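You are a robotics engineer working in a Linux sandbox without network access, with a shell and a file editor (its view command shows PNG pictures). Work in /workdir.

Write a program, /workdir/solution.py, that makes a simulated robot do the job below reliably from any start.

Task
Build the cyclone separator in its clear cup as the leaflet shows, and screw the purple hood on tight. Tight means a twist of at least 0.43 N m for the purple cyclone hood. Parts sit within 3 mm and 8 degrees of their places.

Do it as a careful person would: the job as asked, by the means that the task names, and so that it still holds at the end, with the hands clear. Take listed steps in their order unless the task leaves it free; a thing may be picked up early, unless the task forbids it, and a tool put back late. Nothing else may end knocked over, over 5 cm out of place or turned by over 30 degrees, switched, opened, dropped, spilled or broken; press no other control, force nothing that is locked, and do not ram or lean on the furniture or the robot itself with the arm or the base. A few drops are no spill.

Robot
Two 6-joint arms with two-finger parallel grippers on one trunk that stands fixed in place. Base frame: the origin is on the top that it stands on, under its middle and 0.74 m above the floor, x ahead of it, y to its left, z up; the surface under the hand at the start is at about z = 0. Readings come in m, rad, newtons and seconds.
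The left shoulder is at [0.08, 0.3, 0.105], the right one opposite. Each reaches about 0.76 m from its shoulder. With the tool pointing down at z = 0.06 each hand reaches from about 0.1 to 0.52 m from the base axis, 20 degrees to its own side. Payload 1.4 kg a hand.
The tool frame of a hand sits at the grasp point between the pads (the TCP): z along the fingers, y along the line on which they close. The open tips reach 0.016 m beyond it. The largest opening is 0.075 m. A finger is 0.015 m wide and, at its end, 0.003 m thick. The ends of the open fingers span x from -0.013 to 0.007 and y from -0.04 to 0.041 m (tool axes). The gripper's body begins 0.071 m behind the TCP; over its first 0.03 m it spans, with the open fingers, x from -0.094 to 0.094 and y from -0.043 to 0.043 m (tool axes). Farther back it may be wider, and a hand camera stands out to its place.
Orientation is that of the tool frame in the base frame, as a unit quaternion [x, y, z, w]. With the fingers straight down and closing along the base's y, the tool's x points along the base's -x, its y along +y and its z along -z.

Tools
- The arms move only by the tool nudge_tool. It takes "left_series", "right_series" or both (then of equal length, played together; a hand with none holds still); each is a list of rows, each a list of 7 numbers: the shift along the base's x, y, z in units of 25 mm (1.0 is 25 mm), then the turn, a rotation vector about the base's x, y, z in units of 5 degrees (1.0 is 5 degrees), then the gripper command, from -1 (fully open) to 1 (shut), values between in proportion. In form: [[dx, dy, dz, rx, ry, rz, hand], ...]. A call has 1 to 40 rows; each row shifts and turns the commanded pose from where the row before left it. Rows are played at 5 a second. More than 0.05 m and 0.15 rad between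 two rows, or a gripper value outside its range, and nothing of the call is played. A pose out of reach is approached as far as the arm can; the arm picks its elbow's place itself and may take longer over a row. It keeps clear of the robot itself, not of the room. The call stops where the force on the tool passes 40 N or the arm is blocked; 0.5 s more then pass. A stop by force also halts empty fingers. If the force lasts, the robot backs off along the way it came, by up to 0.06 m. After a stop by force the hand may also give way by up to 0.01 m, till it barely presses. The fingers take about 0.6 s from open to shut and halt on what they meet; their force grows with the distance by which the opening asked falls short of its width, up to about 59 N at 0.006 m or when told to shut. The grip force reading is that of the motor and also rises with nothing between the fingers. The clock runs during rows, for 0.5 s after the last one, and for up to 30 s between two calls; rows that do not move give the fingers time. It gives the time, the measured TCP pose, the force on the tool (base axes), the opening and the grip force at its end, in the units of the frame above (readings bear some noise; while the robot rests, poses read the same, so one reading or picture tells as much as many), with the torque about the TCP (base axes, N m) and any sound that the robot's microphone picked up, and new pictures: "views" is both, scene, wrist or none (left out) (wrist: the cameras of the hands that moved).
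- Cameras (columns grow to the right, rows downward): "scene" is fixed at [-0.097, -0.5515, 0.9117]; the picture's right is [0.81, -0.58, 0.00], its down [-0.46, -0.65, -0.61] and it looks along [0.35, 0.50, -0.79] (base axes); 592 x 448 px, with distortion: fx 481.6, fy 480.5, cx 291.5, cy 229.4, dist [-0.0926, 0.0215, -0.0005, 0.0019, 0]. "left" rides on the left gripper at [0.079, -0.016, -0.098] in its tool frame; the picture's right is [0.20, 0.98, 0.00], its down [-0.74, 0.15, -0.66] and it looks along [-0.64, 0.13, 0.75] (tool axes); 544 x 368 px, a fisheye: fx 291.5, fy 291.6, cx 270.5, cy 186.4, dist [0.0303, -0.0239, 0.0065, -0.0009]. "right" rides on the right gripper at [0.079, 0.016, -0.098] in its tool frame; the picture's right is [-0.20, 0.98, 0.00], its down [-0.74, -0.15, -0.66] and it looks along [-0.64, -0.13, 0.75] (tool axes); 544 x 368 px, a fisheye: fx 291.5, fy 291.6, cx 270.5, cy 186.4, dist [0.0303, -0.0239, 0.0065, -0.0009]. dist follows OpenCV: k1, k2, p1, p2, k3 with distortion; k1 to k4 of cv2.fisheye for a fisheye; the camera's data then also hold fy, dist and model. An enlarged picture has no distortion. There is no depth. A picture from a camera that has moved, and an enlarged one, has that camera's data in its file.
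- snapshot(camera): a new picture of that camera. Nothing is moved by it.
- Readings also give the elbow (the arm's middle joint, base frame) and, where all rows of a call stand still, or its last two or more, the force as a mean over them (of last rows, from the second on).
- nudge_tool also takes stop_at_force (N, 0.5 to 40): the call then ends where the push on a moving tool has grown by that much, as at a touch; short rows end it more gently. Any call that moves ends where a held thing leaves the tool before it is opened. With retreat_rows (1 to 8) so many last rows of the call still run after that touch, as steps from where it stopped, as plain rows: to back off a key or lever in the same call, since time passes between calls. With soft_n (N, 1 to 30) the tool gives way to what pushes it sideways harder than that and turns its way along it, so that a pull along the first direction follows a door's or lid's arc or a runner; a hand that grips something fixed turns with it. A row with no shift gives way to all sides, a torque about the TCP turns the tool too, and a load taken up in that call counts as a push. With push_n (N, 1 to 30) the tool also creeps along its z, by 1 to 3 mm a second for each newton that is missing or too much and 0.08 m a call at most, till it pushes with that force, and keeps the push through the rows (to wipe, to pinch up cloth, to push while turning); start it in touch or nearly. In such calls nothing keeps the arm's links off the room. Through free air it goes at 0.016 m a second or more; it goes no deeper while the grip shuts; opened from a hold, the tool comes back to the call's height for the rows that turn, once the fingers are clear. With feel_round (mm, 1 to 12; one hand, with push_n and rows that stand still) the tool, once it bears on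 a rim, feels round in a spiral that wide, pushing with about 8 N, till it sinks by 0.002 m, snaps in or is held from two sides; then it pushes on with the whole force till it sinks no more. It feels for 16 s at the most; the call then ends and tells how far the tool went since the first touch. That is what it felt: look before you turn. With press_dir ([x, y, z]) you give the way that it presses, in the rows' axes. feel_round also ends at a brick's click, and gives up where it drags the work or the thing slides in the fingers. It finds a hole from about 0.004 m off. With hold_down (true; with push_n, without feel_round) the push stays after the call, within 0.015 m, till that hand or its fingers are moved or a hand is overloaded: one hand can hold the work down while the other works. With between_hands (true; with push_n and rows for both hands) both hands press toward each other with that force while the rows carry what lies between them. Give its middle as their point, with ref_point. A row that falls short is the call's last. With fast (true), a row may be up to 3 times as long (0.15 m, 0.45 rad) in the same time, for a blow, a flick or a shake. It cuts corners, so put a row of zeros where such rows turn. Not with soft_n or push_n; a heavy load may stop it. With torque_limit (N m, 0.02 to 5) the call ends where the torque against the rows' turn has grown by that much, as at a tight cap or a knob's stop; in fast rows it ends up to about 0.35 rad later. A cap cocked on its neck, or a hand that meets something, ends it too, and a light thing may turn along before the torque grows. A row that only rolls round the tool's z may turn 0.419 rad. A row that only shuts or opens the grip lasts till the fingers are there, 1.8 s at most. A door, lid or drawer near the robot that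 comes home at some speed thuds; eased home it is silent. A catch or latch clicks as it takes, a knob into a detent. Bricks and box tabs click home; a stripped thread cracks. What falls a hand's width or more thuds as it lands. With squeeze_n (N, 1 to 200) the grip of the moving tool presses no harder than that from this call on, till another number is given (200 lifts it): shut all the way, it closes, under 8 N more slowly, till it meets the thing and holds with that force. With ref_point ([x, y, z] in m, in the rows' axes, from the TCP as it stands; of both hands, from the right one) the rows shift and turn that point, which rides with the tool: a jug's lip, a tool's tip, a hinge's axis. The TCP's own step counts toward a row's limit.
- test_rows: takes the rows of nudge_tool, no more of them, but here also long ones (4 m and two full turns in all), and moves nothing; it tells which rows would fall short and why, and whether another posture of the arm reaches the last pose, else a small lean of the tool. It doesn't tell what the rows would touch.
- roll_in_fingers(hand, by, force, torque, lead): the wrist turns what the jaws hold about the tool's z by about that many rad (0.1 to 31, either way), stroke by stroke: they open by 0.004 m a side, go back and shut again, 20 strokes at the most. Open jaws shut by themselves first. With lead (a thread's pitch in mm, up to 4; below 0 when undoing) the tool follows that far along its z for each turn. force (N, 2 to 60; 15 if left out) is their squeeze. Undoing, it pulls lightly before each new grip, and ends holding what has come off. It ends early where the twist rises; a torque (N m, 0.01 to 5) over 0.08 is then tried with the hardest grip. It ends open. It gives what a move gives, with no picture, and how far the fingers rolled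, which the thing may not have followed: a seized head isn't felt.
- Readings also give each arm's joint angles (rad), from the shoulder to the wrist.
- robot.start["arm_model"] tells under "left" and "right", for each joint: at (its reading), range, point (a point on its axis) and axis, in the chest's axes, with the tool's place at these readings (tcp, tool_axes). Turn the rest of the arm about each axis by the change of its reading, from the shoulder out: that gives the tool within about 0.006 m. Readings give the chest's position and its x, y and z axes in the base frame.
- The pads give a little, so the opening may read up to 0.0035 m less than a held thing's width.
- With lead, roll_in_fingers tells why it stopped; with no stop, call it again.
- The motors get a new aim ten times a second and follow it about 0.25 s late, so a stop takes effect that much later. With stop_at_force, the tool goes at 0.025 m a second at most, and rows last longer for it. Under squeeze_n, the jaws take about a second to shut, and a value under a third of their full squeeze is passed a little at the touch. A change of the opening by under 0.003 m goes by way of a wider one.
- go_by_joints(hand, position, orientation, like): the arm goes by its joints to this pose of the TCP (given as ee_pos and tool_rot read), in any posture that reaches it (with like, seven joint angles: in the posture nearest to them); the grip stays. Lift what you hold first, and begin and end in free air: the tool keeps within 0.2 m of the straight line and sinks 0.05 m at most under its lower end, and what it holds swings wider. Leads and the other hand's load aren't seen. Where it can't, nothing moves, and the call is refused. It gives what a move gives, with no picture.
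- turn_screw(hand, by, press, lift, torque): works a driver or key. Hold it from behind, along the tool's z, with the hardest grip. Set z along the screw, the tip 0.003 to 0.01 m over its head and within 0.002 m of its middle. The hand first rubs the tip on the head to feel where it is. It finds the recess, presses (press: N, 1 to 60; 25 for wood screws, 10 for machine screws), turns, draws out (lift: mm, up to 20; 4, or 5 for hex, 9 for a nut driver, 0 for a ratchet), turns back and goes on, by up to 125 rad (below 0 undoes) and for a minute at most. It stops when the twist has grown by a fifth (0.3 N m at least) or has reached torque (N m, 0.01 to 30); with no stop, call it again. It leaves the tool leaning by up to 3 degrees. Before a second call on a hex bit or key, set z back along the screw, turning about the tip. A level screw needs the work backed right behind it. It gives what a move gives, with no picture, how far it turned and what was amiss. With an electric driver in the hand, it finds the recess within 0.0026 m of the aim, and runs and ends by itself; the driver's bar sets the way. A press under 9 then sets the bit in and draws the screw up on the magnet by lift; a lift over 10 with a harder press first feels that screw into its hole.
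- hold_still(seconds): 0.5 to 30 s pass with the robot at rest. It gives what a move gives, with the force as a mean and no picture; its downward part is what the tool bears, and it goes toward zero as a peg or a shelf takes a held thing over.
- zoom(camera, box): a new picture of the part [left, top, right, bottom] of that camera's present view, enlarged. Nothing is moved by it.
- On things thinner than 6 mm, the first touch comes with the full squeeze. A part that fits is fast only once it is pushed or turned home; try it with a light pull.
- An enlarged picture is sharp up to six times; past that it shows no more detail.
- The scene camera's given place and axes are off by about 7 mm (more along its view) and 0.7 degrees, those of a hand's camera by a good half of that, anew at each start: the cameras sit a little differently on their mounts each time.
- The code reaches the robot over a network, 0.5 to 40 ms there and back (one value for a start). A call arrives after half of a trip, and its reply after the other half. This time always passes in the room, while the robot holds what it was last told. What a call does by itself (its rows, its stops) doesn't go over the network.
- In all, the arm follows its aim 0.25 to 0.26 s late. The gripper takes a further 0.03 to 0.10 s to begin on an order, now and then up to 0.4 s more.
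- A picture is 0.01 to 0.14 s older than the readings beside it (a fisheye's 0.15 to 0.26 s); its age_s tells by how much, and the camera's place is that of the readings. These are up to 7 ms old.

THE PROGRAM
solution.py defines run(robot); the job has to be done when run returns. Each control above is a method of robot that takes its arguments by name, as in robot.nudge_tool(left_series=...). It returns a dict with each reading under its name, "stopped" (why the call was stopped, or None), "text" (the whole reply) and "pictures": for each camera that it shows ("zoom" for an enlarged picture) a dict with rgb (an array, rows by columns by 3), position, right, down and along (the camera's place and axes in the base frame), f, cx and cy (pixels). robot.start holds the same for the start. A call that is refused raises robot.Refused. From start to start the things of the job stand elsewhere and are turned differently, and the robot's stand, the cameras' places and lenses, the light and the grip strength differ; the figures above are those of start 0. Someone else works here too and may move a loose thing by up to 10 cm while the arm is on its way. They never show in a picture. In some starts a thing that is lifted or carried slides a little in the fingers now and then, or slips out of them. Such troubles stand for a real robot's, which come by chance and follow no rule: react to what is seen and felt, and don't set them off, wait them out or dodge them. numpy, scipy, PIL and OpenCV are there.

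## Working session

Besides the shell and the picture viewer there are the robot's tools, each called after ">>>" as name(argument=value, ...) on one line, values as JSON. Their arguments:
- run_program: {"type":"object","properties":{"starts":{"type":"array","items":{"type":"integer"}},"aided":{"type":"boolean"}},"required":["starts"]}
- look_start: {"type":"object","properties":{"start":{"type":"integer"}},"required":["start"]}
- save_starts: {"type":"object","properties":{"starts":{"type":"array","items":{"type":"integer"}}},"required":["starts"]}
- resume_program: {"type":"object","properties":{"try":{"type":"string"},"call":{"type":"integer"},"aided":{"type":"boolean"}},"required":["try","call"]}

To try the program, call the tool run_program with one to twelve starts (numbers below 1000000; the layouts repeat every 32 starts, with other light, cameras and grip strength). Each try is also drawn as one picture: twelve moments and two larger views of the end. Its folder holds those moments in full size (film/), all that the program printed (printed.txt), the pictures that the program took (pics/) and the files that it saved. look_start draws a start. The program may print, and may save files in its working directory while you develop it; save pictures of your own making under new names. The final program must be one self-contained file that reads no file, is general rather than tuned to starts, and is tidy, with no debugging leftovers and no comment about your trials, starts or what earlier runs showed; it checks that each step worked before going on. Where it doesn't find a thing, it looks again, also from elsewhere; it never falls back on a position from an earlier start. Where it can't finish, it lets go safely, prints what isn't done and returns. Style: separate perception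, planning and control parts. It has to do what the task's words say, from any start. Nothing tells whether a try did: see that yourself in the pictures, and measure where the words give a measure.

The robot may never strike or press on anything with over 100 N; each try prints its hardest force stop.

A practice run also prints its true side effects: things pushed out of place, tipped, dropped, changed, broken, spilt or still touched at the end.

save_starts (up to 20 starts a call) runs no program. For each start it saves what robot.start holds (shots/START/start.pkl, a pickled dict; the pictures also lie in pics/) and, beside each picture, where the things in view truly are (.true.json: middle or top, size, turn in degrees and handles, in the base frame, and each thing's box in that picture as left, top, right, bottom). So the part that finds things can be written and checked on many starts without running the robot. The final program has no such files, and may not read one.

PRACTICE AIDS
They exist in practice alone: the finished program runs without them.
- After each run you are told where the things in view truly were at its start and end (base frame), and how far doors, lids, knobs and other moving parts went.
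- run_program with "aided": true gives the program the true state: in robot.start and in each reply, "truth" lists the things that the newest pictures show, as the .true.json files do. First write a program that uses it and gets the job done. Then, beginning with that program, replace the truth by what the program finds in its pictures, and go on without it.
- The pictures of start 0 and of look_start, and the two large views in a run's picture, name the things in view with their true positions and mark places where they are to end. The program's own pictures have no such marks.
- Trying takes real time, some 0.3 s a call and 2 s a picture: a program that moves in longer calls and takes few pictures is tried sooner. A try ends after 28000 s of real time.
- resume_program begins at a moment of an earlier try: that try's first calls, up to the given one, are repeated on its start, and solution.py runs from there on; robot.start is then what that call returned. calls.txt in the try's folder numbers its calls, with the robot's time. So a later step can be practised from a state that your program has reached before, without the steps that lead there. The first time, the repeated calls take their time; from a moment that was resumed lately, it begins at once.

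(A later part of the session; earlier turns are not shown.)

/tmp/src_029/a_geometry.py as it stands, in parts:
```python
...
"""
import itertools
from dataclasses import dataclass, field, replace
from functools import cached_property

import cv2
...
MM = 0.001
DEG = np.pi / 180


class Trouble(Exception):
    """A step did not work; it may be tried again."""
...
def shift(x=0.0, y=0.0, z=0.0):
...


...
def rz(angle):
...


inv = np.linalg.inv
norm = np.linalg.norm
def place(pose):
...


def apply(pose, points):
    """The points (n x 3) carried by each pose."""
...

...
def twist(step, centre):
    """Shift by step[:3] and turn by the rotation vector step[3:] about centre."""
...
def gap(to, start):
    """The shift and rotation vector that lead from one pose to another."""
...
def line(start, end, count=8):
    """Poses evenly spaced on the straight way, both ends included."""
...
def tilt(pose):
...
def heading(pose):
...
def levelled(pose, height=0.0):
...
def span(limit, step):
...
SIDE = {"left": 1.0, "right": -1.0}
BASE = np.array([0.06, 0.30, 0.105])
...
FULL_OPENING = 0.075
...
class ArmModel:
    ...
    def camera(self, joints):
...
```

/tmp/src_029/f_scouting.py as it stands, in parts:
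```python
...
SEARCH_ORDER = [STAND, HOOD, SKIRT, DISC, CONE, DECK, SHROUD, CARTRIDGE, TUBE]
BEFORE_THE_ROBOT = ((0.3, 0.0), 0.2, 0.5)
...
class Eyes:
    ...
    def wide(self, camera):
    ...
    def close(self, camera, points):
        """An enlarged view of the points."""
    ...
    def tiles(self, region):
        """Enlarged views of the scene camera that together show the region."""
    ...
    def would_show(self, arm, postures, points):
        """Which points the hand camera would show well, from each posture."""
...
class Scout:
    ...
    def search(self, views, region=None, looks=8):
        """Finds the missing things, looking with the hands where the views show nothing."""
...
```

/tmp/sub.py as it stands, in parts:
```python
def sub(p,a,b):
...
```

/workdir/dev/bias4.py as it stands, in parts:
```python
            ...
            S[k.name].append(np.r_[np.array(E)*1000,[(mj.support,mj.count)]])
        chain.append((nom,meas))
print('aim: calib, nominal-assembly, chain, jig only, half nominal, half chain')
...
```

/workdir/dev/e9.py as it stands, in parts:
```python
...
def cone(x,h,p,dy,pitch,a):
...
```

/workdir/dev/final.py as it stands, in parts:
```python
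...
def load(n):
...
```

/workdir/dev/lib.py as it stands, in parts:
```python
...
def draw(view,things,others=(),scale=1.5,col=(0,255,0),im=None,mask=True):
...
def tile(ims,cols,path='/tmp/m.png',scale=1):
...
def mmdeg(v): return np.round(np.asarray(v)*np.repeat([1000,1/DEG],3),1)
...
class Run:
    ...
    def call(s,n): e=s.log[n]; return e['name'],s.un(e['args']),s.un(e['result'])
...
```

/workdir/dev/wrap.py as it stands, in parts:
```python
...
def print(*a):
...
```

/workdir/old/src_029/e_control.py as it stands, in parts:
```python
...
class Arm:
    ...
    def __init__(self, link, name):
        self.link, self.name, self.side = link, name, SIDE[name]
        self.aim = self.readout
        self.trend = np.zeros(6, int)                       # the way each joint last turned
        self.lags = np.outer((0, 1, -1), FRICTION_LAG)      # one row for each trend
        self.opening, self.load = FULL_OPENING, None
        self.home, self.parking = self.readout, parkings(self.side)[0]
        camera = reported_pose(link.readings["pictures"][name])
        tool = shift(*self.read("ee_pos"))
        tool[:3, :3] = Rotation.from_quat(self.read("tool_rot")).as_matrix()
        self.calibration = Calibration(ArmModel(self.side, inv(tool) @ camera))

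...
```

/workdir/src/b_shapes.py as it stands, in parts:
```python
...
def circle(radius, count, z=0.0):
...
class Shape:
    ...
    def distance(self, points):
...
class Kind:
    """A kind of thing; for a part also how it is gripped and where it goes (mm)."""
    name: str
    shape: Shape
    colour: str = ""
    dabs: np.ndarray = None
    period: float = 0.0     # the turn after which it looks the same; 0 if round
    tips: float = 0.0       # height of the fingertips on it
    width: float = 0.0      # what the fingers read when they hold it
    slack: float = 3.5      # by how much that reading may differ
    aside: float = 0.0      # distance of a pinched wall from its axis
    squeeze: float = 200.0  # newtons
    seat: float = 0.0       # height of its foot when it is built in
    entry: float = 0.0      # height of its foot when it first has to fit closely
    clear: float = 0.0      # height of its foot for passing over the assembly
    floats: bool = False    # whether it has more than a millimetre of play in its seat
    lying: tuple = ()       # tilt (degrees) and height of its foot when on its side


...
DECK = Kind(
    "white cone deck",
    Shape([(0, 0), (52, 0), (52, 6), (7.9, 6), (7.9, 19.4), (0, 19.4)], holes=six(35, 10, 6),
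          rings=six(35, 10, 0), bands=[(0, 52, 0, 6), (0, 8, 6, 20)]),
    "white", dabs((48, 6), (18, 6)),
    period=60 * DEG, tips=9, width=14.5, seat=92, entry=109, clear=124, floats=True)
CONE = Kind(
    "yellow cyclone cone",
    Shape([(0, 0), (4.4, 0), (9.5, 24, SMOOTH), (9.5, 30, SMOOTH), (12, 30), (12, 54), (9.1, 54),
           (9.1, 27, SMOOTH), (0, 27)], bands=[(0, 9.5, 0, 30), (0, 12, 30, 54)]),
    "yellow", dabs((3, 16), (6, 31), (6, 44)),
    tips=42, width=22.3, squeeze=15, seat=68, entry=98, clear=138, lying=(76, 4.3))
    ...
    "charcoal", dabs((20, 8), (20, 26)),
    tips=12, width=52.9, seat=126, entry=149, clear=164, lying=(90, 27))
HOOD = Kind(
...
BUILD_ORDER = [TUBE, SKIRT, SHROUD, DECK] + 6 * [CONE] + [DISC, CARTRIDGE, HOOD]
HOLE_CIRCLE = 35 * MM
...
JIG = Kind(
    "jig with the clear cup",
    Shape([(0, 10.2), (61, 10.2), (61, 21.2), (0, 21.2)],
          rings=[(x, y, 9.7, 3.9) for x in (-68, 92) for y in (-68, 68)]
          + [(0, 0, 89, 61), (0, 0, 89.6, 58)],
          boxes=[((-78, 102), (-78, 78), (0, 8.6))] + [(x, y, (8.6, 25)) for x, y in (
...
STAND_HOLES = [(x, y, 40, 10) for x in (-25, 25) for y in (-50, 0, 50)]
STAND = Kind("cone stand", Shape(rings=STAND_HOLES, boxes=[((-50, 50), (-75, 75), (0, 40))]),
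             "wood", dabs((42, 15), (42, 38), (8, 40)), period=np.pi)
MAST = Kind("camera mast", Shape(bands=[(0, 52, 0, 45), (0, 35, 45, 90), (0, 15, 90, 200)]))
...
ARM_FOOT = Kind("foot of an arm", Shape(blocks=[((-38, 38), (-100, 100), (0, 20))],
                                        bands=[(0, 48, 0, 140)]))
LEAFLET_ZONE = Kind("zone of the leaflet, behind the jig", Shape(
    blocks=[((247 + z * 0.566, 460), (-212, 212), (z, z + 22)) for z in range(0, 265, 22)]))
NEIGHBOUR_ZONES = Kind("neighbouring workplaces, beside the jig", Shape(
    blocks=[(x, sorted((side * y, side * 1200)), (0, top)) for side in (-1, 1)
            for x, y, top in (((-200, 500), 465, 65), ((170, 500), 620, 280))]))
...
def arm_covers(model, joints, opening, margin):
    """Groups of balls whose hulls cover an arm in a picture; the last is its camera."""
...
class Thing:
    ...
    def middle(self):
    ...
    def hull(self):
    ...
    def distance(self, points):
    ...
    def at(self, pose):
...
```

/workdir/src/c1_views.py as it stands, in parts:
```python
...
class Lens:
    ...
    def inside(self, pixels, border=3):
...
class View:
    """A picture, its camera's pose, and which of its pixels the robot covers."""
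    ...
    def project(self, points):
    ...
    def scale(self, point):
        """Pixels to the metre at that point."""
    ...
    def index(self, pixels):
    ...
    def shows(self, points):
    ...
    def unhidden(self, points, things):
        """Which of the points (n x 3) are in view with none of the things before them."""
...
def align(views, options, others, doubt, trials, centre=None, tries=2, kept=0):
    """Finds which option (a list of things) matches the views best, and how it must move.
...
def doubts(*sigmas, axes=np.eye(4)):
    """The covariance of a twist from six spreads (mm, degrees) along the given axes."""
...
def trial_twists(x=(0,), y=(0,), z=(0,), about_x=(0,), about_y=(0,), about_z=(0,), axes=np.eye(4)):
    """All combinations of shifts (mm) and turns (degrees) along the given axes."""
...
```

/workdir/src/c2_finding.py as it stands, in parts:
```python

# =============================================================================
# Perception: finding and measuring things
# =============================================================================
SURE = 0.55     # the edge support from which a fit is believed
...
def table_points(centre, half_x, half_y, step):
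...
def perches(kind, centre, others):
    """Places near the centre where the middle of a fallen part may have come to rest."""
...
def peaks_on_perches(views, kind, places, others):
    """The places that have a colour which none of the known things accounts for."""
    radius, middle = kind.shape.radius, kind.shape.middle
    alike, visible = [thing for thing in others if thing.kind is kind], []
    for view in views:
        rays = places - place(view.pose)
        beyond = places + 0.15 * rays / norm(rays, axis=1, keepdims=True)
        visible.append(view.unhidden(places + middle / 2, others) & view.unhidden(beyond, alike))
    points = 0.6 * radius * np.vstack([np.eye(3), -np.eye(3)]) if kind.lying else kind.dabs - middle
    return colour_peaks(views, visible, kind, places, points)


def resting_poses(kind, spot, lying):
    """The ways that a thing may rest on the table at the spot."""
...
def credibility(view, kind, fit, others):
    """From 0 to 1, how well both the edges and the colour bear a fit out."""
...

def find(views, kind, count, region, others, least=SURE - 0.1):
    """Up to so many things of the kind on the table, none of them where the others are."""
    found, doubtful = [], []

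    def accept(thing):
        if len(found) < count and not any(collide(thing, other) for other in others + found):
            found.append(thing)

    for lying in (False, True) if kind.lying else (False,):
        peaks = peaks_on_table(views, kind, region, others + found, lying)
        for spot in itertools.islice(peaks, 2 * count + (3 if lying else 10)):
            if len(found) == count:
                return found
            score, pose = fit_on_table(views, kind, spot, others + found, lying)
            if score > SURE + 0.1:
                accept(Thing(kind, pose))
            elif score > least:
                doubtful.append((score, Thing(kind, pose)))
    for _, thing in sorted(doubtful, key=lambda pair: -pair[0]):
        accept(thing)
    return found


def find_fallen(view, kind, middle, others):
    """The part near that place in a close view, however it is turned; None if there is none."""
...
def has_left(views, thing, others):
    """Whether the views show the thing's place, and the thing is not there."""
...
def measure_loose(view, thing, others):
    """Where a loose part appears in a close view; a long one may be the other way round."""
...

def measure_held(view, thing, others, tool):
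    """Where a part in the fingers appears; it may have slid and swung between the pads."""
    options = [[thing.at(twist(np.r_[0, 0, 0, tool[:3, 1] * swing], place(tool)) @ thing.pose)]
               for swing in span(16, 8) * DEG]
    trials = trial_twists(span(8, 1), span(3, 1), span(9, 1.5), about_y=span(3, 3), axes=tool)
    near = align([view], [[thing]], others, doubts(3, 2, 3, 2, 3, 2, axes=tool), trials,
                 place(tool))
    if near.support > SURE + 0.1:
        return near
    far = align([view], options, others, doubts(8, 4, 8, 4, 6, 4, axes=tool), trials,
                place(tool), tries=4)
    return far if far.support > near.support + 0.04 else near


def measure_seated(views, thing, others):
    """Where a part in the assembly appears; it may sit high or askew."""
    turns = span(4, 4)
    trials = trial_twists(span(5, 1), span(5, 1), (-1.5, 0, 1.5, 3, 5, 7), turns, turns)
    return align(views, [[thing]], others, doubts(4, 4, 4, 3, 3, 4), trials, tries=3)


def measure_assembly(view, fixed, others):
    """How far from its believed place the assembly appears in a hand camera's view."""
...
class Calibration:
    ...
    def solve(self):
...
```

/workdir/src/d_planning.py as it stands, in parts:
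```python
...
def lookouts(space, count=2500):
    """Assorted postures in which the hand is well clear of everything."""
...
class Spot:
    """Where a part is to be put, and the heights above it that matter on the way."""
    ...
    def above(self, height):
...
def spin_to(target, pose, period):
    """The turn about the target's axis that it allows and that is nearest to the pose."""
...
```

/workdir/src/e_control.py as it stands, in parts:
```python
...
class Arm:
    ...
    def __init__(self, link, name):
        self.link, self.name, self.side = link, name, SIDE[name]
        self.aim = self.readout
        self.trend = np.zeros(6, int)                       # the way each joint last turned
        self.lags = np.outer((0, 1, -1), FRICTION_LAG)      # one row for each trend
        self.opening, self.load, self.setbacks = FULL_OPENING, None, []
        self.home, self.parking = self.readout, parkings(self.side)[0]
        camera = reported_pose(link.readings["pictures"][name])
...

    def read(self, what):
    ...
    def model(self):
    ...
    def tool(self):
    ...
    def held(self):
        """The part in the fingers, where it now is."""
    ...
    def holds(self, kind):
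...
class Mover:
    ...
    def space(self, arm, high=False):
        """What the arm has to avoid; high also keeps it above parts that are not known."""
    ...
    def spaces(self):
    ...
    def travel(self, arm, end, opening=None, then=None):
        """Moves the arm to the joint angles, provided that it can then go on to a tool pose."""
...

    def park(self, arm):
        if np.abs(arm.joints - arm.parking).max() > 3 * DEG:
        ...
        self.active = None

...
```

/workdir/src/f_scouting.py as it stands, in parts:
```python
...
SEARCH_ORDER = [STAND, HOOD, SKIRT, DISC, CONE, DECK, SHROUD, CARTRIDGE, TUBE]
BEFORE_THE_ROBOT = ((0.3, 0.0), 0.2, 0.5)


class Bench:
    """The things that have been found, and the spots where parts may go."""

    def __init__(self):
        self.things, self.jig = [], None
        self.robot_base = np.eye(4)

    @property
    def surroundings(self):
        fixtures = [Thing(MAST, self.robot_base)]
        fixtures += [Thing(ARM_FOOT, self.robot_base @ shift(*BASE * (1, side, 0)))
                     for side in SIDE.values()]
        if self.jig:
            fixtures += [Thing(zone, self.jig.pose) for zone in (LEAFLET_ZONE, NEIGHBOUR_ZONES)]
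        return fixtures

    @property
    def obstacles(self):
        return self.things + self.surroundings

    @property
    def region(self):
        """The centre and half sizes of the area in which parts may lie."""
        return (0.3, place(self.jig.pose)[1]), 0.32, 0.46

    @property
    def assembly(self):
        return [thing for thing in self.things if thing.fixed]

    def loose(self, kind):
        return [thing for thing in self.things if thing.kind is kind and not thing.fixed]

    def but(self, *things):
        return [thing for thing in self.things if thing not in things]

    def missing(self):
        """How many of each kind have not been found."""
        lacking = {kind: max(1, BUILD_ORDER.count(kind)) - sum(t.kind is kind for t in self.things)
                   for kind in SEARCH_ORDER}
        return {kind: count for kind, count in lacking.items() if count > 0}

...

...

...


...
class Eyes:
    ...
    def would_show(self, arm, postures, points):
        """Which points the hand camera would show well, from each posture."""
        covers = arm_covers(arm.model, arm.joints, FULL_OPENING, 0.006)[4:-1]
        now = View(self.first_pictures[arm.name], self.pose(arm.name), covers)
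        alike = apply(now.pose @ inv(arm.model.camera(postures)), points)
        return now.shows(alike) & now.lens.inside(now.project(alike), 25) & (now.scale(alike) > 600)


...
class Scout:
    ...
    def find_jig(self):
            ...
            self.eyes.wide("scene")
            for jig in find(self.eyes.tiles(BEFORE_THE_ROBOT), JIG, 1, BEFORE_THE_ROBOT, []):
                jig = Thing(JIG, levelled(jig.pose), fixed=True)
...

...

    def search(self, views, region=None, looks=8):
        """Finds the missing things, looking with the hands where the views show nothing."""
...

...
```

```bash
cd /workdir
cat > dev/cred.py <<'EOF'
exec(open('/workdir/dev/lib.py').read())
from collections import defaultdict
P=defaultdict(list); N=defaultdict(list)
for d in [d for n in sys.argv[1:] for d in sorted(glob.glob('/workdir/runs/%03d_start*'%int(n)))]:
    rn='%d.%s'%(int(d.split('/')[-1][:3]),d.split('start')[-1]); R=Run(rn); L=R.log
    for i,e in enumerate(L):
        if e['name']!='measure_seated' or L[i-1]['name']!='measure_assembly': continue
        (_,a2,r2),(_,a,r)=R.call(i-1),R.call(i); k=a[1].kind; v=a[0][0]
        if rn=='29.98' and len(a2[1])>=10: continue
        f=measure_seated(*a); c=credibility(v,k,f,a[2]); err=inv(a[1].pose)@f.pose
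        P[k.name].append((f.support,c,norm(a[1].at(f.pose).middle[:2]-a[1].middle[:2])*1000,norm(place(err)[:2])*1000,place(err)[2]*1000,tilt(err)/DEG))
        if c<0.55 or norm(place(err)[:2])>0.003: print(rn,i,k.name,np.round(P[k.name][-1],2))
        n=len(a2[1])
        if n<len(BUILD_ORDER) and BUILD_ORDER[n] is not CONE:
            k2=BUILD_ORDER[n]; t=Thing(k2,r2.motion@levelled(R.jig@rz(np.pi/2),k2.seat*MM)); o=a[2]+[a[1].at(f.pose)]
            g=measure_seated([v],t,o); N[k2.name].append((g.support,credibility(v,k2,g,o)))
for k,v in P.items():
    v=np.array(v); print('%-24s n%d sup min %.2f cred min %.2f med %.2f | mid p50/p95/max'%(k,len(v),v[:,0].min(),v[:,1].min(),np.median(v[:,1])),np.percentile(v[:,2],(50,95,100)).round(1),'foot',np.percentile(v[:,3],(50,95,100)).round(1),'z',np.percentile(v[:,4],(0,50,100)).round(1),'tilt',np.percentile(v[:,5],(50,95,100)).round(1),'| empty max',np.max(N[k],0).round(2) if N[k] else '')
EOF
time python3 dev/cred.py 26 29
```

```text
26.39 172 yellow cyclone cone [ 0.77  0.73  2.98  3.19 -1.29  0.6 ]
29.110 162 yellow cyclone cone [ 0.79  0.75  2.95  3.41 -1.62  1.08]
29.96 135 yellow cyclone cone [ 0.77  0.73  2.59  3.25 -2.77  1.4 ]
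29.98 195 yellow cyclone cone [ 0.68  0.65 10.58 11.48  0.93  2.03]
29.99 148 yellow cyclone cone [ 0.8   0.76  2.57  3.05 -1.86  1.06]
grey dust tube           n18 sup min 0.75 cred min 0.73 med 0.79 | mid p50/p95/max [0.5 1.  1.1] foot [0.6 1.4 1.5] z [0.3 0.6 1. ] tilt [0.5 0.9 0.9] | empty max 
orange dust skirt        n18 sup min 0.74 cred min 0.71 med 0.76 | mid p50/p95/max [1.  1.5 1.6] foot [1.  1.5 1.6] z [0.2 0.3 0.6] tilt [0.1 0.3 0.7] | empty max [0.38 0.15]
mesh shroud              n18 sup min 0.66 cred min 0.65 med 0.69 | mid p50/p95/max [0.7 1.1 1.2] foot [0.6 1.  1.1] z [0.  0.4 0.9] tilt [0.4 0.7 0.8] | empty max [0.35 0.23]
white cone deck          n18 sup min 0.76 cred min 0.75 med 0.79 | mid p50/p95/max [0.7 1.1 1.2] foot [0.7 1.2 1.2] z [-0.2  0.   0.2] tilt [0.3 0.5 0.5] | empty max [0.33 0.14]
yellow cyclone cone      n107 sup min 0.65 cred min 0.61 med 0.74 | mid p50/p95/max [ 1.2  2.5 10.6] foot [ 1.4  2.9 11.5] z [-2.8 -0.6  0.9] tilt [0.8 1.8 3.7] | empty max 
blue vortex disc         n17 sup min 0.66 cred min 0.65 med 0.70 | mid p50/p95/max [0.7 1.5 1.6] foot [0.7 1.6 1.6] z [0.2 0.3 0.5] tilt [0.1 0.2 0.3] | empty max [0.43 0.17]
small pleated cartridge  n17 sup min 0.67 cred min 0.66 med 0.71 | mid p50/p95/max [0.9 1.4 1.4] foot [0.9 1.6 1.6] z [-1.2 -0.3  0. ] tilt [0.5 0.9 0.9] | empty max [0.15 0.06]
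purple cyclone hood      n17 sup min 0.63 cred min 0.62 med 0.65 | mid p50/p95/max [0.6 1.2 1.5] foot [0.7 1.5 1.6] z [0.1 1.  2.9] tilt [0.2 0.4 0.5] | empty max [0.31 0.12]
real	1m13.615s
user	1m11.907s
sys	0m1.754s
```

```bash
cd /workdir; sed -e 's/        chain.append((nom,meas))/        if k is CONE:\n            dn,dm=[c for c in chain if c[0].kind is DECK][-1]; meas=nom.at(shift(*(dm.middle-dn.middle)[:2])@nom.pose)\n        chain.append((nom,meas))/' dev/bias4.py > dev/bias5.py; (time python3 dev/bias5.py 26 29) 2>&1 | grep -v "tube\|skirt\|shroud" &
cat > /tmp/near.py <<'EOF'
exec(open('/workdir/dev/lib.py').read())
R=Run('29.98'); _,a,r=R.call(195)
turns=span(4,4)
for lim,z in((2,(-1.5,0,1.5)),(3,(-1.5,0,1.5))):
    f=align(a[0],[[a[1]]],a[2],doubts(2,2,2,2,2,3),trial_twists(span(lim,1),span(lim,1),z),tries=2)
    print(f.support,f.count,credibility(a[0][0],CONE,f,a[2]),mmdeg(gap(f.pose,a[1].pose)))
print(r.support,r.count,mmdeg(gap(r.pose,a[1].pose)))
v=a[0][0]
tile([draw(v,[a[1]],a[2],scale=1.3,col=(255,0,0)),draw(v,[a[1].at(f.pose)],a[2],scale=1.3),draw(v,[a[1].at(r.pose)],a[2],scale=1.3)],3,scale=0.7)
EOF
python3 /tmp/near.py; wait
```

```text
0.7607435970162251 137 0.7256092110823664 [-0.   0.1  0.1 -0.7 -1.1 -0. ]
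0.760782507805096 137 0.7256463248049478 [-0.1  0.1  0.2 -0.8 -1.  -0. ]
0.6813345880219301 163 [-10.    5.7   1.    0.4   2.    0. ]
aim: calib, nominal-assembly, chain, jig only, half nominal, half chain
white cone deck          n18 rms [0.78 0.9  0.53 0.7  0.65 0.53] max [1.5 1.4 0.9 1.5 1.1 0.9] jig sup/n [  0.73 201.5 ]
blue vortex disc         n17 rms [0.84 1.17 1.01 1.13 0.8  0.78] max [1.5 1.6 1.7 2.2 1.6 1.6] jig sup/n [ 0.69 73.71]
small pleated cartridge  n17 rms [0.74 1.62 0.96 1.39 0.89 0.64] max [1.6 3.1 1.7 2.9 1.8 1.2] jig sup/n [ 0.76 55.82]
purple cyclone hood      n17 rms [0.94 0.95 0.95 0.95 0.93 0.93] max [1.6 1.6 1.6 1.6 1.6 1.6] jig sup/n [0.15 6.47]
verify: calib, nominal, chain, jig only
white cone deck          n18 rms [1.01 0.86 0.65 0.57] max [2.  1.9 1.2 1.2]
yellow cyclone cone      n107 rms [2.34 2.04 1.94 2.06] max [13.8 14.1 13.2 14.5]
blue vortex disc         n17 rms [0.79 1.17 1.03 1.6 ] max [1.3 1.7 1.6 3.6]
small pleated cartridge  n17 rms [1.04 1.73 1.14 1.04] max [2.9 2.8 2.3 1.9]
purple cyclone hood      n17 rms [0.81 0.75 0.86 0.72] max [1.6 1.5 2.1 1.5]

real	2m48.851s
user	2m45.188s
sys	0m2.777s
```

View /tmp/m.png

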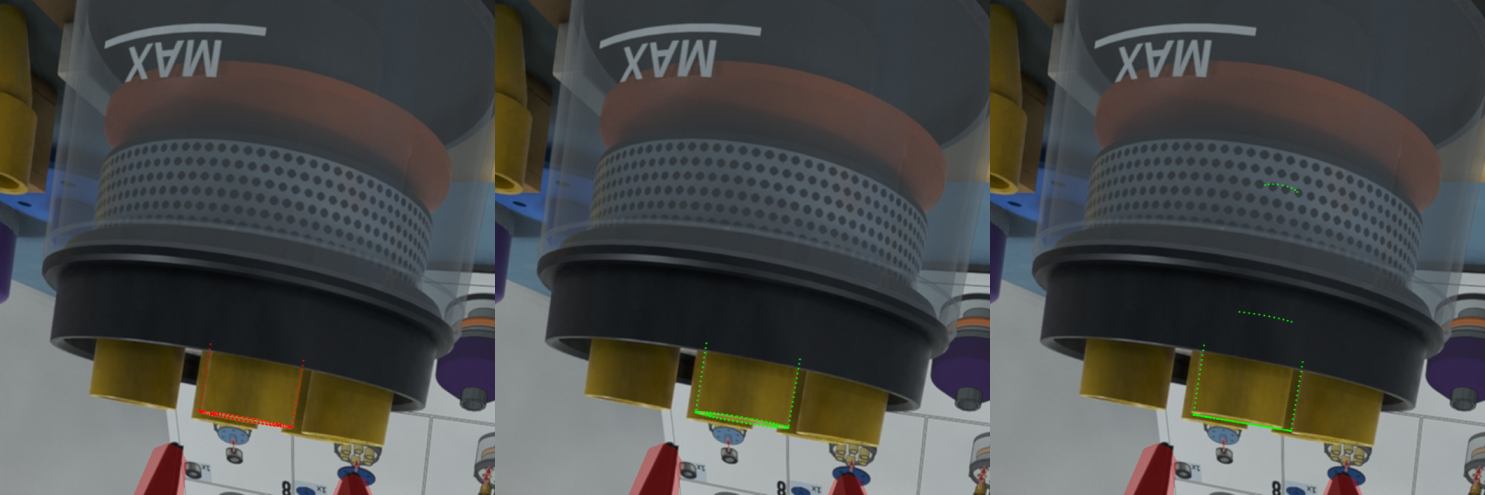

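```bash
cd /workdir; cat > /tmp/edit.py <<'EOF'
exec(open('dev/sub.py').read())
sub('b_shapes.py','''    floats: bool = False    # whether it has more than a millimetre of play in its seat''','''    floats: bool = False    # whether it stays where it is put, as its seat does not centre it''')
sub('b_shapes.py','''seat=126, entry=149, clear=164, lying=(90, 27))''','''seat=126, entry=149, clear=164, floats=True, lying=(90, 27))''')
sub('c2_finding.py','''def measure_held(view, thing, others, tool):
    """Where a part in the fingers appears; it may have slid and swung between the pads."""
    options = [[thing.at(twist(np.r_[0, 0, 0, tool[:3, 1] * swing], place(tool)) @ thing.pose)]
               for swing in span(16, 8) * DEG]
    trials = trial_twists(span(8, 1), span(3, 1), span(9, 1.5), about_y=span(3, 3), axes=tool)
    near = align([view], [[thing]], others, doubts(3, 2, 3, 2, 3, 2, axes=tool), trials,
                 place(tool))
    if near.support > SURE + 0.1:
        return near
    far = align([view], options, others, doubts(8, 4, 8, 4, 6, 4, axes=tool), trials,
                place(tool), tries=4)
    return far if far.support > near.support + 0.04 else near


def measure_seated(views, thing, others):
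    """Where a part in the assembly appears; it may sit high or askew."""
    turns = span(4, 4)
    trials = trial_twists(span(5, 1), span(5, 1), (-1.5, 0, 1.5, 3, 5, 7), turns, turns)
    return align(views, [[thing]], others, doubts(4, 4, 4, 3, 3, 4), trials, tries=3)
''','''def likelier(near, far):
    """The fit near the expected pose, unless the far one is clearly better."""
    return far if far.support > near.support + 0.04 else near


def measure_held(view, thing, others, tool):
    """Where a part in the fingers appears; it may have slid and swung between the pads."""
    options = [[thing.at(twist(np.r_[0, 0, 0, tool[:3, 1] * swing], place(tool)) @ thing.pose)]
               for swing in span(16, 8) * DEG]
    trials = trial_twists(span(8, 1), span(3, 1), span(9, 1.5), about_y=span(3, 3), axes=tool)
    near = align([view], [[thing]], others, doubts(3, 2, 3, 2, 3, 2, axes=tool), trials,
                 place(tool))
    if near.support > SURE + 0.1:
        return near
    return likelier(near, align([view], options, others, doubts(8, 4, 8, 4, 6, 4, axes=tool),
                                trials, place(tool), tries=4))


def measure_seated(view, thing, others):
    """Where a part that has been let go appears; it may sit high or askew."""
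    near = trial_twists(span(3, 1), span(3, 1), span(1.5, 1.5))
    far = trial_twists(span(5, 1), span(5, 1), (-1.5, 0, 1.5, 3, 5, 7), span(4, 4), span(4, 4))
    return likelier(align([view], [[thing]], others, doubts(2, 2, 2, 2, 2, 3), near),
                    align([view], [[thing]], others, doubts(4, 4, 4, 3, 3, 4), far, tries=3))
''')
sub('e_control.py','''    def park(self, arm):''','''    def approach(self, arm, near, goal, opening=None):
        """Travels to a tool pose near the goal; if the arm cannot, it shuns that goal from now."""
        arm.goal = goal
        try:
            self.travel(arm, arm.model.solve(near), opening, then=goal)
        except OutOfReach:
            arm.setbacks += [goal, goal]
            return False
        return True

    def park(self, arm):''')
sub('e_control.py','''        self.opening, self.load, self.setbacks = FULL_OPENING, None, []
''','''        self.opening, self.load = FULL_OPENING, None
        self.goal, self.setbacks = None, []                 # tool poses: at work, and failed at
''')
EOF
python3 /tmp/edit.py
python3 - <<'EOF'
s=open('/workdir/src/f_scouting.py').read()
a=s.index('class Bench:'); b=s.index('# =============================================================================\n# The job: taking pictures')
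s=s[:a]+'''class Bench:
    """The things that have been found, and the spots where parts may go."""

    def __init__(self):
        self.things, self.jig = [], None
        self.lost = {}          # by kind, the part that went missing last, as it was then
        self.robot_base = np.eye(4)

    @property
    def surroundings(self):
        fixtures = [Thing(MAST, self.robot_base)]
        fixtures += [Thing(ARM_FOOT, self.robot_base @ shift(*BASE * (1, side, 0)))
                     for side in SIDE.values()]
        if self.jig:
            fixtures += [Thing(zone, self.jig.pose) for zone in (LEAFLET_ZONE, NEIGHBOUR_ZONES)]
        return fixtures

    @property
    def obstacles(self):
        return self.things + self.surroundings

    @property
    def region(self):
        """The centre and half sizes of the area in which parts may lie."""
        return (0.3, place(self.jig.pose)[1]), 0.32, 0.46

    @property
    def assembly(self):
        """The jig and the parts that are built in, from the bottom up."""
        return [thing for thing in self.things if thing.fixed]

    @property
    def to_do(self):
        return BUILD_ORDER[len(self.assembly[1:]):]

    def loose(self, kind):
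        return [thing for thing in self.things if thing.kind is kind and not thing.fixed]

    def but(self, thing):
        return [other for other in self.things if other is not thing]

    def over_cup(self, thing):
        return norm((thing.middle - place(self.jig.pose))[:2]) < CUP_RADIUS

    def missing(self):
        """How many of each kind have not been found."""
        lacking = {kind: max(1, BUILD_ORDER.count(kind)) - sum(t.kind is kind for t in self.things)
                   for kind in SEARCH_ORDER}
        return {kind: count for kind, count in lacking.items() if count > 0}

    def lose(self, thing):
        self.things, self.lost[thing.kind] = self.but(thing), thing

    def hiding_places(self):
        """Points at which the missing things may be, and how likely each is."""
        table = table_points(*self.region, 0.025) + (0, 0, 0.02)
        table = table[distance_on_table(table, self.obstacles) > 0.005]
        points, weights = [table], [np.full(len(table), 1 / len(table))]
        for kind in self.missing().keys() & self.lost.keys():
            last, top = self.lost[kind], self.assembly[-1].hull[:, 2].max()
            near = np.exp(-(norm((table - last.middle)[:, :2], axis=1) / 0.12) ** 2) + 1e-9
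            points += [table, circle(HOLE_CIRCLE, 8, top + 0.005) + place(self.jig.pose)]
            weights += [3 * near / near.sum(), np.full(8, 2 if self.over_cup(last) else 0.1)]
        return np.vstack(points), np.concatenate(weights)

    def seats(self, kind):
        """The places in the assembly that are open to a part of this kind."""
        decks = [thing.pose for thing in self.assembly if thing.kind is DECK]
        yaw = heading(decks[0]) if decks else heading(self.jig.pose) + np.pi / 2
        axis = shift(*place(decks[0] if kind is CONE else self.jig.pose)[:2], kind.seat * MM)
        holes = circle(HOLE_CIRCLE, 6) if kind is CONE else np.zeros((1, 3))
        taken = [place(thing.pose) for thing in self.assembly if thing.kind is kind]
        return [Spot(pose, (kind.entry - kind.seat) * MM, (kind.clear - kind.seat) * MM, True,
                     kind.period) for pose in axis @ rz(yaw) @ shift(*holes.T)
                if all(norm(place(pose) - other) > 0.015 for other in taken)]

    def stopovers(self, thing, pose):
        """Spots near the pose where the part may be put down, to be gripped anew."""
        kind = thing.kind
        points = table_points((0.32, place(self.jig.pose)[1]), 0.2, 0.36, 0.04)
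        room = distance_on_table(points, self.but(thing) + self.surroundings)
        points = points[room > kind.shape.size + 0.025]
        points = points[np.argsort(norm(points - place(pose), axis=1))]
        spots = [Spot(shift(*point)) for point in points[::len(points) // 12 + 1]]
        if kind is CONE:
            spots = [Spot(stand.pose @ shift(x * MM, y * MM, 0.010), 0.030, 0.048)
                     for stand in self.loose(STAND) for x, y, _, _ in STAND_HOLES]
            spots = [spot for spot in spots if all(
                norm(place(spot.pose) - place(cone.pose)) > 0.015 for cone in self.loose(CONE))]
        if kind.lying and tilt(pose) > 45 * DEG:
            spots += [Spot(lying) for point in points[:32:8]
                      for lying in resting_poses(kind, point, True)[::3]]
        return spots


'''+s[b:]
s=s.replace('''BEFORE_THE_ROBOT = ((0.3, 0.0), 0.2, 0.5)

''','''BEFORE_THE_ROBOT = ((0.3, 0.0), 0.2, 0.5)
CUP_RADIUS = 0.061


def distance_on_table(points, things):
    return np.min([thing.distance(points * (1, 1, 0) + (0, 0, 0.008)) for thing in things], 0)

''')
s=s.replace('''        """Which points the hand camera would show well, from each posture."""
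        covers = arm_covers(arm.model, arm.joints, FULL_OPENING, 0.006)[4:-1]
        now = View(self.first_pictures[arm.name], self.pose(arm.name), covers)
        alike = apply(now.pose @ inv(arm.model.camera(postures)), points)
        return now.shows(alike) & now.lens.inside(now.project(alike), 25) & (now.scale(alike) > 600)
''','''        """Which points the hand camera would show well, from each posture."""
        covers = arm_covers(arm.model, arm.joints, FULL_OPENING, 0.006)[4:-1]
        now = View(self.first_pictures[arm.name], self.pose(arm.name), covers)
        alike = apply(now.pose @ inv(arm.model.camera(postures)), points)
        return now.shows(alike) & now.lens.inside(now.project(alike), 25) & (now.scale(alike) > 600)
''')
a=s.index('    def search(self, views, region=None, looks=8):')
s=s[:a]+'''    def search(self, views, looks=8):
        """Finds the missing things, looking with the hands where the views show nothing."""
        bench, arm, seen = self.bench, None, []
        points, weights = bench.hiding_places()
        for look in range(looks + 1):
            seen += views
            self.find_on_table(views, doubted=bench.lost)
            for kind in bench.missing().keys() & bench.lost.keys() if arm else ():
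                self.find_off_table(arm, bench.lost[kind], seen)
            if not bench.missing() or not looks:
                return
            if look < looks:
                for view in views:
                    weights[view.unhidden(points, bench.things) & (points[:, 2] < 0.05)] *= 0.2
                arm, shown = self.look_at(points, weights, seen)
                weights[shown] *= 0.5
                views = [self.eyes.wide(arm.name)]
        self.find_on_table(seen)

    def find_on_table(self, views, doubted=()):
        """Adds missing things that the views show; doubted kinds have to show clearly."""
        for kind, count in self.bench.missing().items():
            self.bench.things += find(views, kind, count, self.bench.region, self.bench.obstacles,
                                      SURE + 0.1 if kind in doubted else SURE - 0.1)

    def find_off_table(self, arm, lost, views):
        """Looks for a lost part in its seats, and on or against other things."""
        bench, kind = self.bench, lost.kind
        for seat in bench.seats(kind) if kind in bench.to_do[:1] else ():
            if views[-1].shows(place(seat.above(seat.entry))):
                found = self.inspect(arm, Thing(kind, seat.pose), seat)
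                if found:
                    return bench.things.append(found)
        peaks = peaks_on_perches(views, kind, perches(kind, lost.middle, bench.things), bench.things)
        for middle in itertools.islice(peaks, 3):
            if views[-1].shows(middle):
                view = self.eyes.close(arm.name, middle + (kind.shape.size + 0.015) * SIX_WAYS)
                found = find_fallen(view, kind, middle, bench.things)
                if found:
                    return bench.things.append(found)

    def look_at(self, points, weights, earlier):
        """Brings a hand camera near the weighted points from a new side; the arm and its points."""
        options = []
        for name in self.mover.spaces():
            arm = self.arms[name]
            postures = lookouts(self.mover.space(arm, high=True))
            shown = self.eyes.would_show(arm, postures, points)
            eyes = place(arm.model.camera(postures))
            rays = eyes[:, None] - points
            worth = (shown * rays[..., 2] / (rays ** 2).sum(-1)) @ weights
            for view in earlier:
                worth *= np.minimum(norm(eyes - place(view.pose), axis=1) / 0.2, 1)
            worth *= 1.5 if arm is self.mover.active else 1
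            options += [(worth[i], arm, postures[i], shown[i]) for i in np.argsort(-worth)[:6]]
        for _, arm, posture, shown in sorted(options, key=lambda option: -option[0]):
            with suppress(Trouble):
                self.mover.travel(arm, posture, FULL_OPENING)
                return arm, shown
        raise Trouble("neither hand can look round")

    def follow_moves(self, views):
        """Finds loose things again that the views no longer show at their places."""
        for thing in self.bench.things:
            others = self.bench.but(thing)
            if not thing.fixed and has_left(views, thing, others):
                for moved in find(views, thing.kind, 1, (thing.middle, 0.12, 0.12),
                                  others + self.bench.surroundings, SURE - 0.1):
                    thing.pose = moved.pose

    def update(self, kind):
        """Brings the bench up to date before a part of this kind is fetched."""
        views = self.eyes.tiles(self.bench.region)
        self.follow_moves(views)
        if self.bench.missing():
            if self.mover.active:
                views.append(self.eyes.wide(self.mover.active.name))
            urgent = kind in self.bench.missing() and (
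                kind in self.bench.lost or not self.bench.loose(kind))
            self.search(views, looks=8 if urgent else 0)

    def confirm(self, arm, thing):
        """Measures a part that the hand is about to grip; Trouble if it has been moved."""
        others, expected = self.bench.but(thing), thing.at(thing.pose)
        self.eyes.wide(arm.name)
        view = self.eyes.close(arm.name, np.vstack([thing.hull + 0.012, thing.hull - 0.012]))
        fit = measure_loose(view, thing, others)
        if fit.support < SURE or has_left([view], thing.at(fit.pose), others):
            self.bench.lose(thing)
            raise Trouble("it is no longer where it was seen")
        thing.pose = fit.pose
        if max(norm(thing.middle - expected.middle), norm(place(thing.pose - expected.pose))) > 0.012:
            raise Trouble("it has been moved")

    def check_grip(self, arm):
        """Measures how the part sits in the fingers."""
        if not arm.holds(arm.load.thing.kind):
            raise Trouble("it has slipped from the fingers")
        view = self.eyes.close(arm.name, arm.held.hull)
        fit = measure_held(view, arm.held, self.bench.but(arm.load.thing), arm.tool)
        if fit.support > SURE - 0.1:
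            arm.load.pose = inv(arm.tool) @ fit.pose

    def apparent(self, arm, spot, part):
        """The spot's pose as the hand camera sees it past the part, and the view that shows it."""
        if not spot.final:
            return spot.pose, self.eyes.close(arm.name, part.hull)
        assembly = self.bench.assembly
        view = self.eyes.close(arm.name, np.vstack([part.hull, *(t.hull for t in assembly[-7:])]))
        loose = [thing for thing in self.bench.but(arm.load and arm.load.thing) if not thing.fixed]
        target = measure_assembly(view, assembly, [part, *loose]).motion @ spot.pose
        # Where the seat does not centre the part, the arm's own reckoning counts as much.
        return line(spot.pose, target, 3)[1] if part.kind.floats else target, view

    def inspect(self, arm, part, spot):
        """Looks for the part at a spot; gives it as it is found there, fixed if it sits well."""
        kind, others = part.kind, self.bench.things
        target, view = self.apparent(arm, spot, part)
        spin = rz(spin_to(spot.pose, part.pose, spot.period))
        fit = measure_seated(view, part.at(target @ spin), others)
        if credibility(view, kind, fit, others) < SURE - 0.05:
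            return None
        found, wanted = Thing(kind, spot.pose @ inv(target) @ fit.pose), part.at(spot.pose @ spin)
        miss, (aside, askew) = found.middle - wanted.middle, (4, 6) if kind is CONE else (3, 3)
        if (spot.final and norm(miss[:2]) < aside * MM and miss[2] < 3.5 * MM
                and tilt(found.pose) < askew * DEG):
            pose = wanted.pose if kind is CONE else levelled(found.pose, place(spot.pose)[2])
            return Thing(kind, pose, fixed=True)
        return found
'''
open('/workdir/src/f_scouting.py','w').write(s)
exec(open('/workdir/dev/sub.py').read())
sub('a_geometry.py','import itertools\n','import itertools\nfrom collections import Counter\nfrom contextlib import suppress\n')
sub('a_geometry.py','DEG = np.pi / 180\n','DEG = np.pi / 180\nSIX_WAYS = np.vstack([np.eye(3), -np.eye(3)])\n')
sub('c2_finding.py','''    points = 0.6 * radius * np.vstack([np.eye(3), -np.eye(3)]) if kind.lying else kind.dabs - middle
''','''    points = 0.6 * radius * SIX_WAYS if kind.lying else kind.dabs - middle
''')
sub('c2_finding.py','others, least=SURE - 0.1):','others, least):')
sub('f_scouting.py','''            for jig in find(self.eyes.tiles(BEFORE_THE_ROBOT), JIG, 1, BEFORE_THE_ROBOT, []):''','''            views = self.eyes.tiles(BEFORE_THE_ROBOT)
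            for jig in find(views, JIG, 1, BEFORE_THE_ROBOT, [], SURE - 0.1):''')
EOF
grep -n "Mz" runs/029_start96/notes.txt | tail -48 | cut -c1-150; for s in 96 97 99 100 103 104 105 107 108 110 111; do awk '/measure_seated.*hood/{f=1} f&&/v0.20T/{n++} END{print n}' runs/029_start$s/notes.txt; done
```

```text
314: 475.5    r v0.03T at [306 56 167] err [0.5 0.9 0.0 -0.2 -0.0 -0.1] F [0 2 2] Mz -0.03 w 51.8
315: 476.8    r v0.03T at [306 55 157] err [0.0 0.4 0.9 -0.2 -0.0 0.1] F [-0 1 0] Mz -0.07 w 51.8
316: 478.1    r v0.03T at [306 56 152] err [0.3 0.9 6.1 0.6 -0.5 0.1] F [1 2 3] Mz -0.03 w 51.8
317: 479.1    r v0.03 at [306 55 152] err [0.0 0.3 0.6 0.0 -0.1 0.1] F [-1 -2 -1] Mz 0.01 w 51.8
319: 482.9    r v0.06 at [292 40 193] err [-1.0 1.8 0.7 0.0 -0.2 0.2] F [1 0 -1] Mz 0.01 w 63.7
323: 487.4    r v0.20 at [481 -281 137] err [-2.5 -2.7 -2.6 -0.6 0.7 0.2] F [-0 0 1] Mz 0.05 w 63.7
325: 489.6    r v0.06 at [500 -274 103] err [1.3 0.6 1.7 0.3 -0.4 0.2] F [-1 1 0] Mz -0.05 w 63.7
326: 492.4    r v0.06 at [496 -275 124] err [-3.5 -0.5 -2.4 -0.2 0.9 -0.1] F [-2 1 -3] Mz -0.03 w 40.4
328: 497.8    r v0.15 at [290 41 280] err [-0.4 1.2 -5.3 -1.0 0.5 0.1] F [0 -0 -0] Mz -0.01 w 40.2
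329: 499.9    r v0.06 at [303 57 217] err [0.5 -0.1 0.4 -0.0 0.1 -0.0] F [-0 -1 -1] Mz -0.03 w 40.2
332: 502.2    r v0.03 at [303 58 211] err [-0.5 0.9 -1.8 -0.3 -0.0 0.1] F [-0 0 -1] Mz 0.02 w 40.2
333: 503.7    r v0.03T at [304 58 200] err [0.4 0.5 -0.7 -0.4 0.0 -0.0] F [2 2 1] Mz -0.03 w 40.2
334: 505.3    r v0.03T at [304 59 190] err [0.3 1.3 0.2 -0.2 -0.2 0.1] F [1 2 0] Mz -0.04 w 40.2
335: 506.8    r v0.03T at [303 57 187] err [0.0 -0.6 7.2 0.4 -0.5 0.1] F [1 2 2] Mz -0.02 w 40.2
337: 510.6    r v0.06 at [287 47 231] err [0.1 2.0 4.0 0.9 -0.5 -0.1] F [1 -1 -1] Mz 0.05 w 51.1
340: 515.6    r v0.20 at [257 -468 272] err [-2.7 1.2 4.2 -0.8 -1.1 0.2] F [0 -0 1] Mz -0.01 w 51.1
341: 519.2    l v0.20 at [272 56 223] err [-1.8 -1.2 0.6 0.1 0.6 -0.0] F [-0 0 0] Mz 0.02 w 64.6
342: 521.1    l v0.06 at [299 59 184] err [-0.7 0.1 -1.2 0.4 0.2 0.0] F [1 -1 2] Mz 0.03 w 64.6
343: 524.0    l v0.20T at [300 63 184] err [-0.2 1.3 5.6 -0.3 -0.6 -0.4] F [-0 -2 4] Mz 0.09 w 40.3
344: 525.5    l v0.20T at [300 65 183] err [-0.5 0.7 4.6 -0.6 -0.5 -0.1] F [-2 -1 6] Mz 0.03 w 40.3
345: 527.0    l v0.20T at [302 66 183] err [-0.9 0.4 5.0 -0.7 -0.4 1.0] F [-2 1 -0] Mz 0.06 w 40.3
346: 528.8    l v0.20T at [304 67 183] err [-0.7 0.3 5.1 -0.7 0.1 0.7] F [-2 1 0] Mz 0.07 w 40.3
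347: 530.3    l v0.20T at [307 67 182] err [-0.6 0.1 4.4 -0.8 0.3 0.9] F [-0 1 -0] Mz 0.08 w 40.3
348: 536.3    l v0.20 at [299 60 185] err [-0.2 1.1 0.6 0.0 -0.2 -0.2] F [0 2 -2] Mz -0.05 w 64.3
349: 539.1    l v0.20T at [299 63 184] err [-0.6 0.9 6.6 -0.4 -0.9 -0.0] F [-1 -2 5] Mz 0.06 w 39.9
350: 540.7    l v0.20T at [300 65 184] err [-0.9 0.9 6.6 -0.8 -0.8 0.3] F [-0 -0 5] Mz 0.08 w 39.9
351: 542.2    l v0.20T at [302 66 183] err [-0.2 0.6 6.5 -0.8 -0.3 0.8] F [-2 3 -0] Mz 0.12 w 39.9
352: 543.7    l v0.20T at [304 67 183] err [-0.7 0.6 6.4 -1.1 -0.0 0.8] F [-2 2 1] Mz 0.09 w 39.9
353: 545.5    l v0.20T at [306 67 182] err [-1.2 -0.1 6.0 -1.1 0.4 0.9] F [-1 2 2] Mz 0.09 w 39.9
354: 551.4    l v0.20 at [299 58 183] err [-0.8 -0.9 0.1 0.2 0.1 -0.3] F [-0 2 -1] Mz 0.01 w 63.9
355: 554.3    l v0.20T at [299 63 182] err [-1.1 1.4 6.5 -0.3 -1.0 -0.6] F [-2 -2 6] Mz 0.05 w 39.3
356: 555.8    l v0.20T at [300 65 182] err [-1.2 1.0 6.5 -0.7 -0.9 -0.4] F [-2 1 4] Mz 0.12 w 39.3
357: 557.4    l v0.20T at [302 66 182] err [-0.7 0.5 6.5 -0.7 -0.5 0.8] F [-2 2 1] Mz 0.12 w 39.3
358: 558.9    l v0.20T at [304 67 181] err [-0.7 0.6 6.2 -1.0 -0.1 0.6] F [-1 0 -0] Mz 0.12 w 39.3
359: 560.4    l v0.20T at [306 68 181] err [-0.7 0.4 6.3 -1.1 -0.0 0.9] F [-2 1 0] Mz 0.10 w 39.3
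360: 561.6    l v0.20T at [306 67 181] err [-1.0 0.1 6.5 -0.9 -0.1 1.2] F [0 3 2] Mz 0.10 w 39.3
361: 567.5    l v0.20 at [300 59 183] err [0.3 0.4 1.4 -0.3 -0.3 0.3] F [-0 0 -0] Mz -0.02 w 63.8
362: 570.4    l v0.20T at [299 62 181] err [-0.2 0.8 6.5 -0.4 -0.7 -0.1] F [-2 -0 4] Mz 0.08 w 40.0
363: 571.9    l v0.20T at [300 65 181] err [-0.5 0.7 6.6 -0.8 -0.7 0.6] F [-1 -1 5] Mz 0.08 w 40.0
364: 573.5    l v0.20T at [302 66 181] err [-0.8 0.0 6.4 -0.9 -0.2 0.9] F [-2 2 2] Mz 0.12 w 40.0
365: 575.0    l v0.20T at [304 67 180] err [-0.7 0.0 6.3 -1.2 0.0 1.1] F [-2 0 1] Mz 0.11 w 40.0
366: 576.7    l v0.20T at [306 67 181] err [-1.0 -0.3 6.7 -1.2 0.4 0.7] F [-1 1 0] Mz 0.04 w 40.0
367: 582.7    l v0.20 at [298 59 181] err [-1.0 -0.1 0.4 -0.2 0.1 -0.1] F [-0 1 -1] Mz -0.04 w 64.0
368: 585.6    l v0.20T at [299 63 180] err [-0.8 1.1 6.4 -0.4 -0.7 0.2] F [-2 -0 5] Mz 0.09 w 40.2
369: 587.1    l v0.20T at [300 65 179] err [-1.2 1.4 6.1 -0.7 -0.4 1.3] F [-3 -1 5] Mz 0.36 w 40.2
370: 588.4    l v0.20T at [301 67 179] err [-1.2 1.5 6.0 -0.9 -0.1 3.0] F [-3 -0 7] Mz 0.70 w 40.2
371: 592.2    l v0.06 at [281 84 215] err [-0.1 -0.1 -1.0 -0.0 0.0 0.0] F [-0 0 -1] Mz -0.03 w 64.2
372: 596.0    l v0.20 at [252 467 280] err [-0.8 -0.4 3.5 0.4 -0.4 -0.4] F [0 1 1] Mz -0.06 w 64.2
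24
25
25
25
24
25
26
23
26
23
23
```

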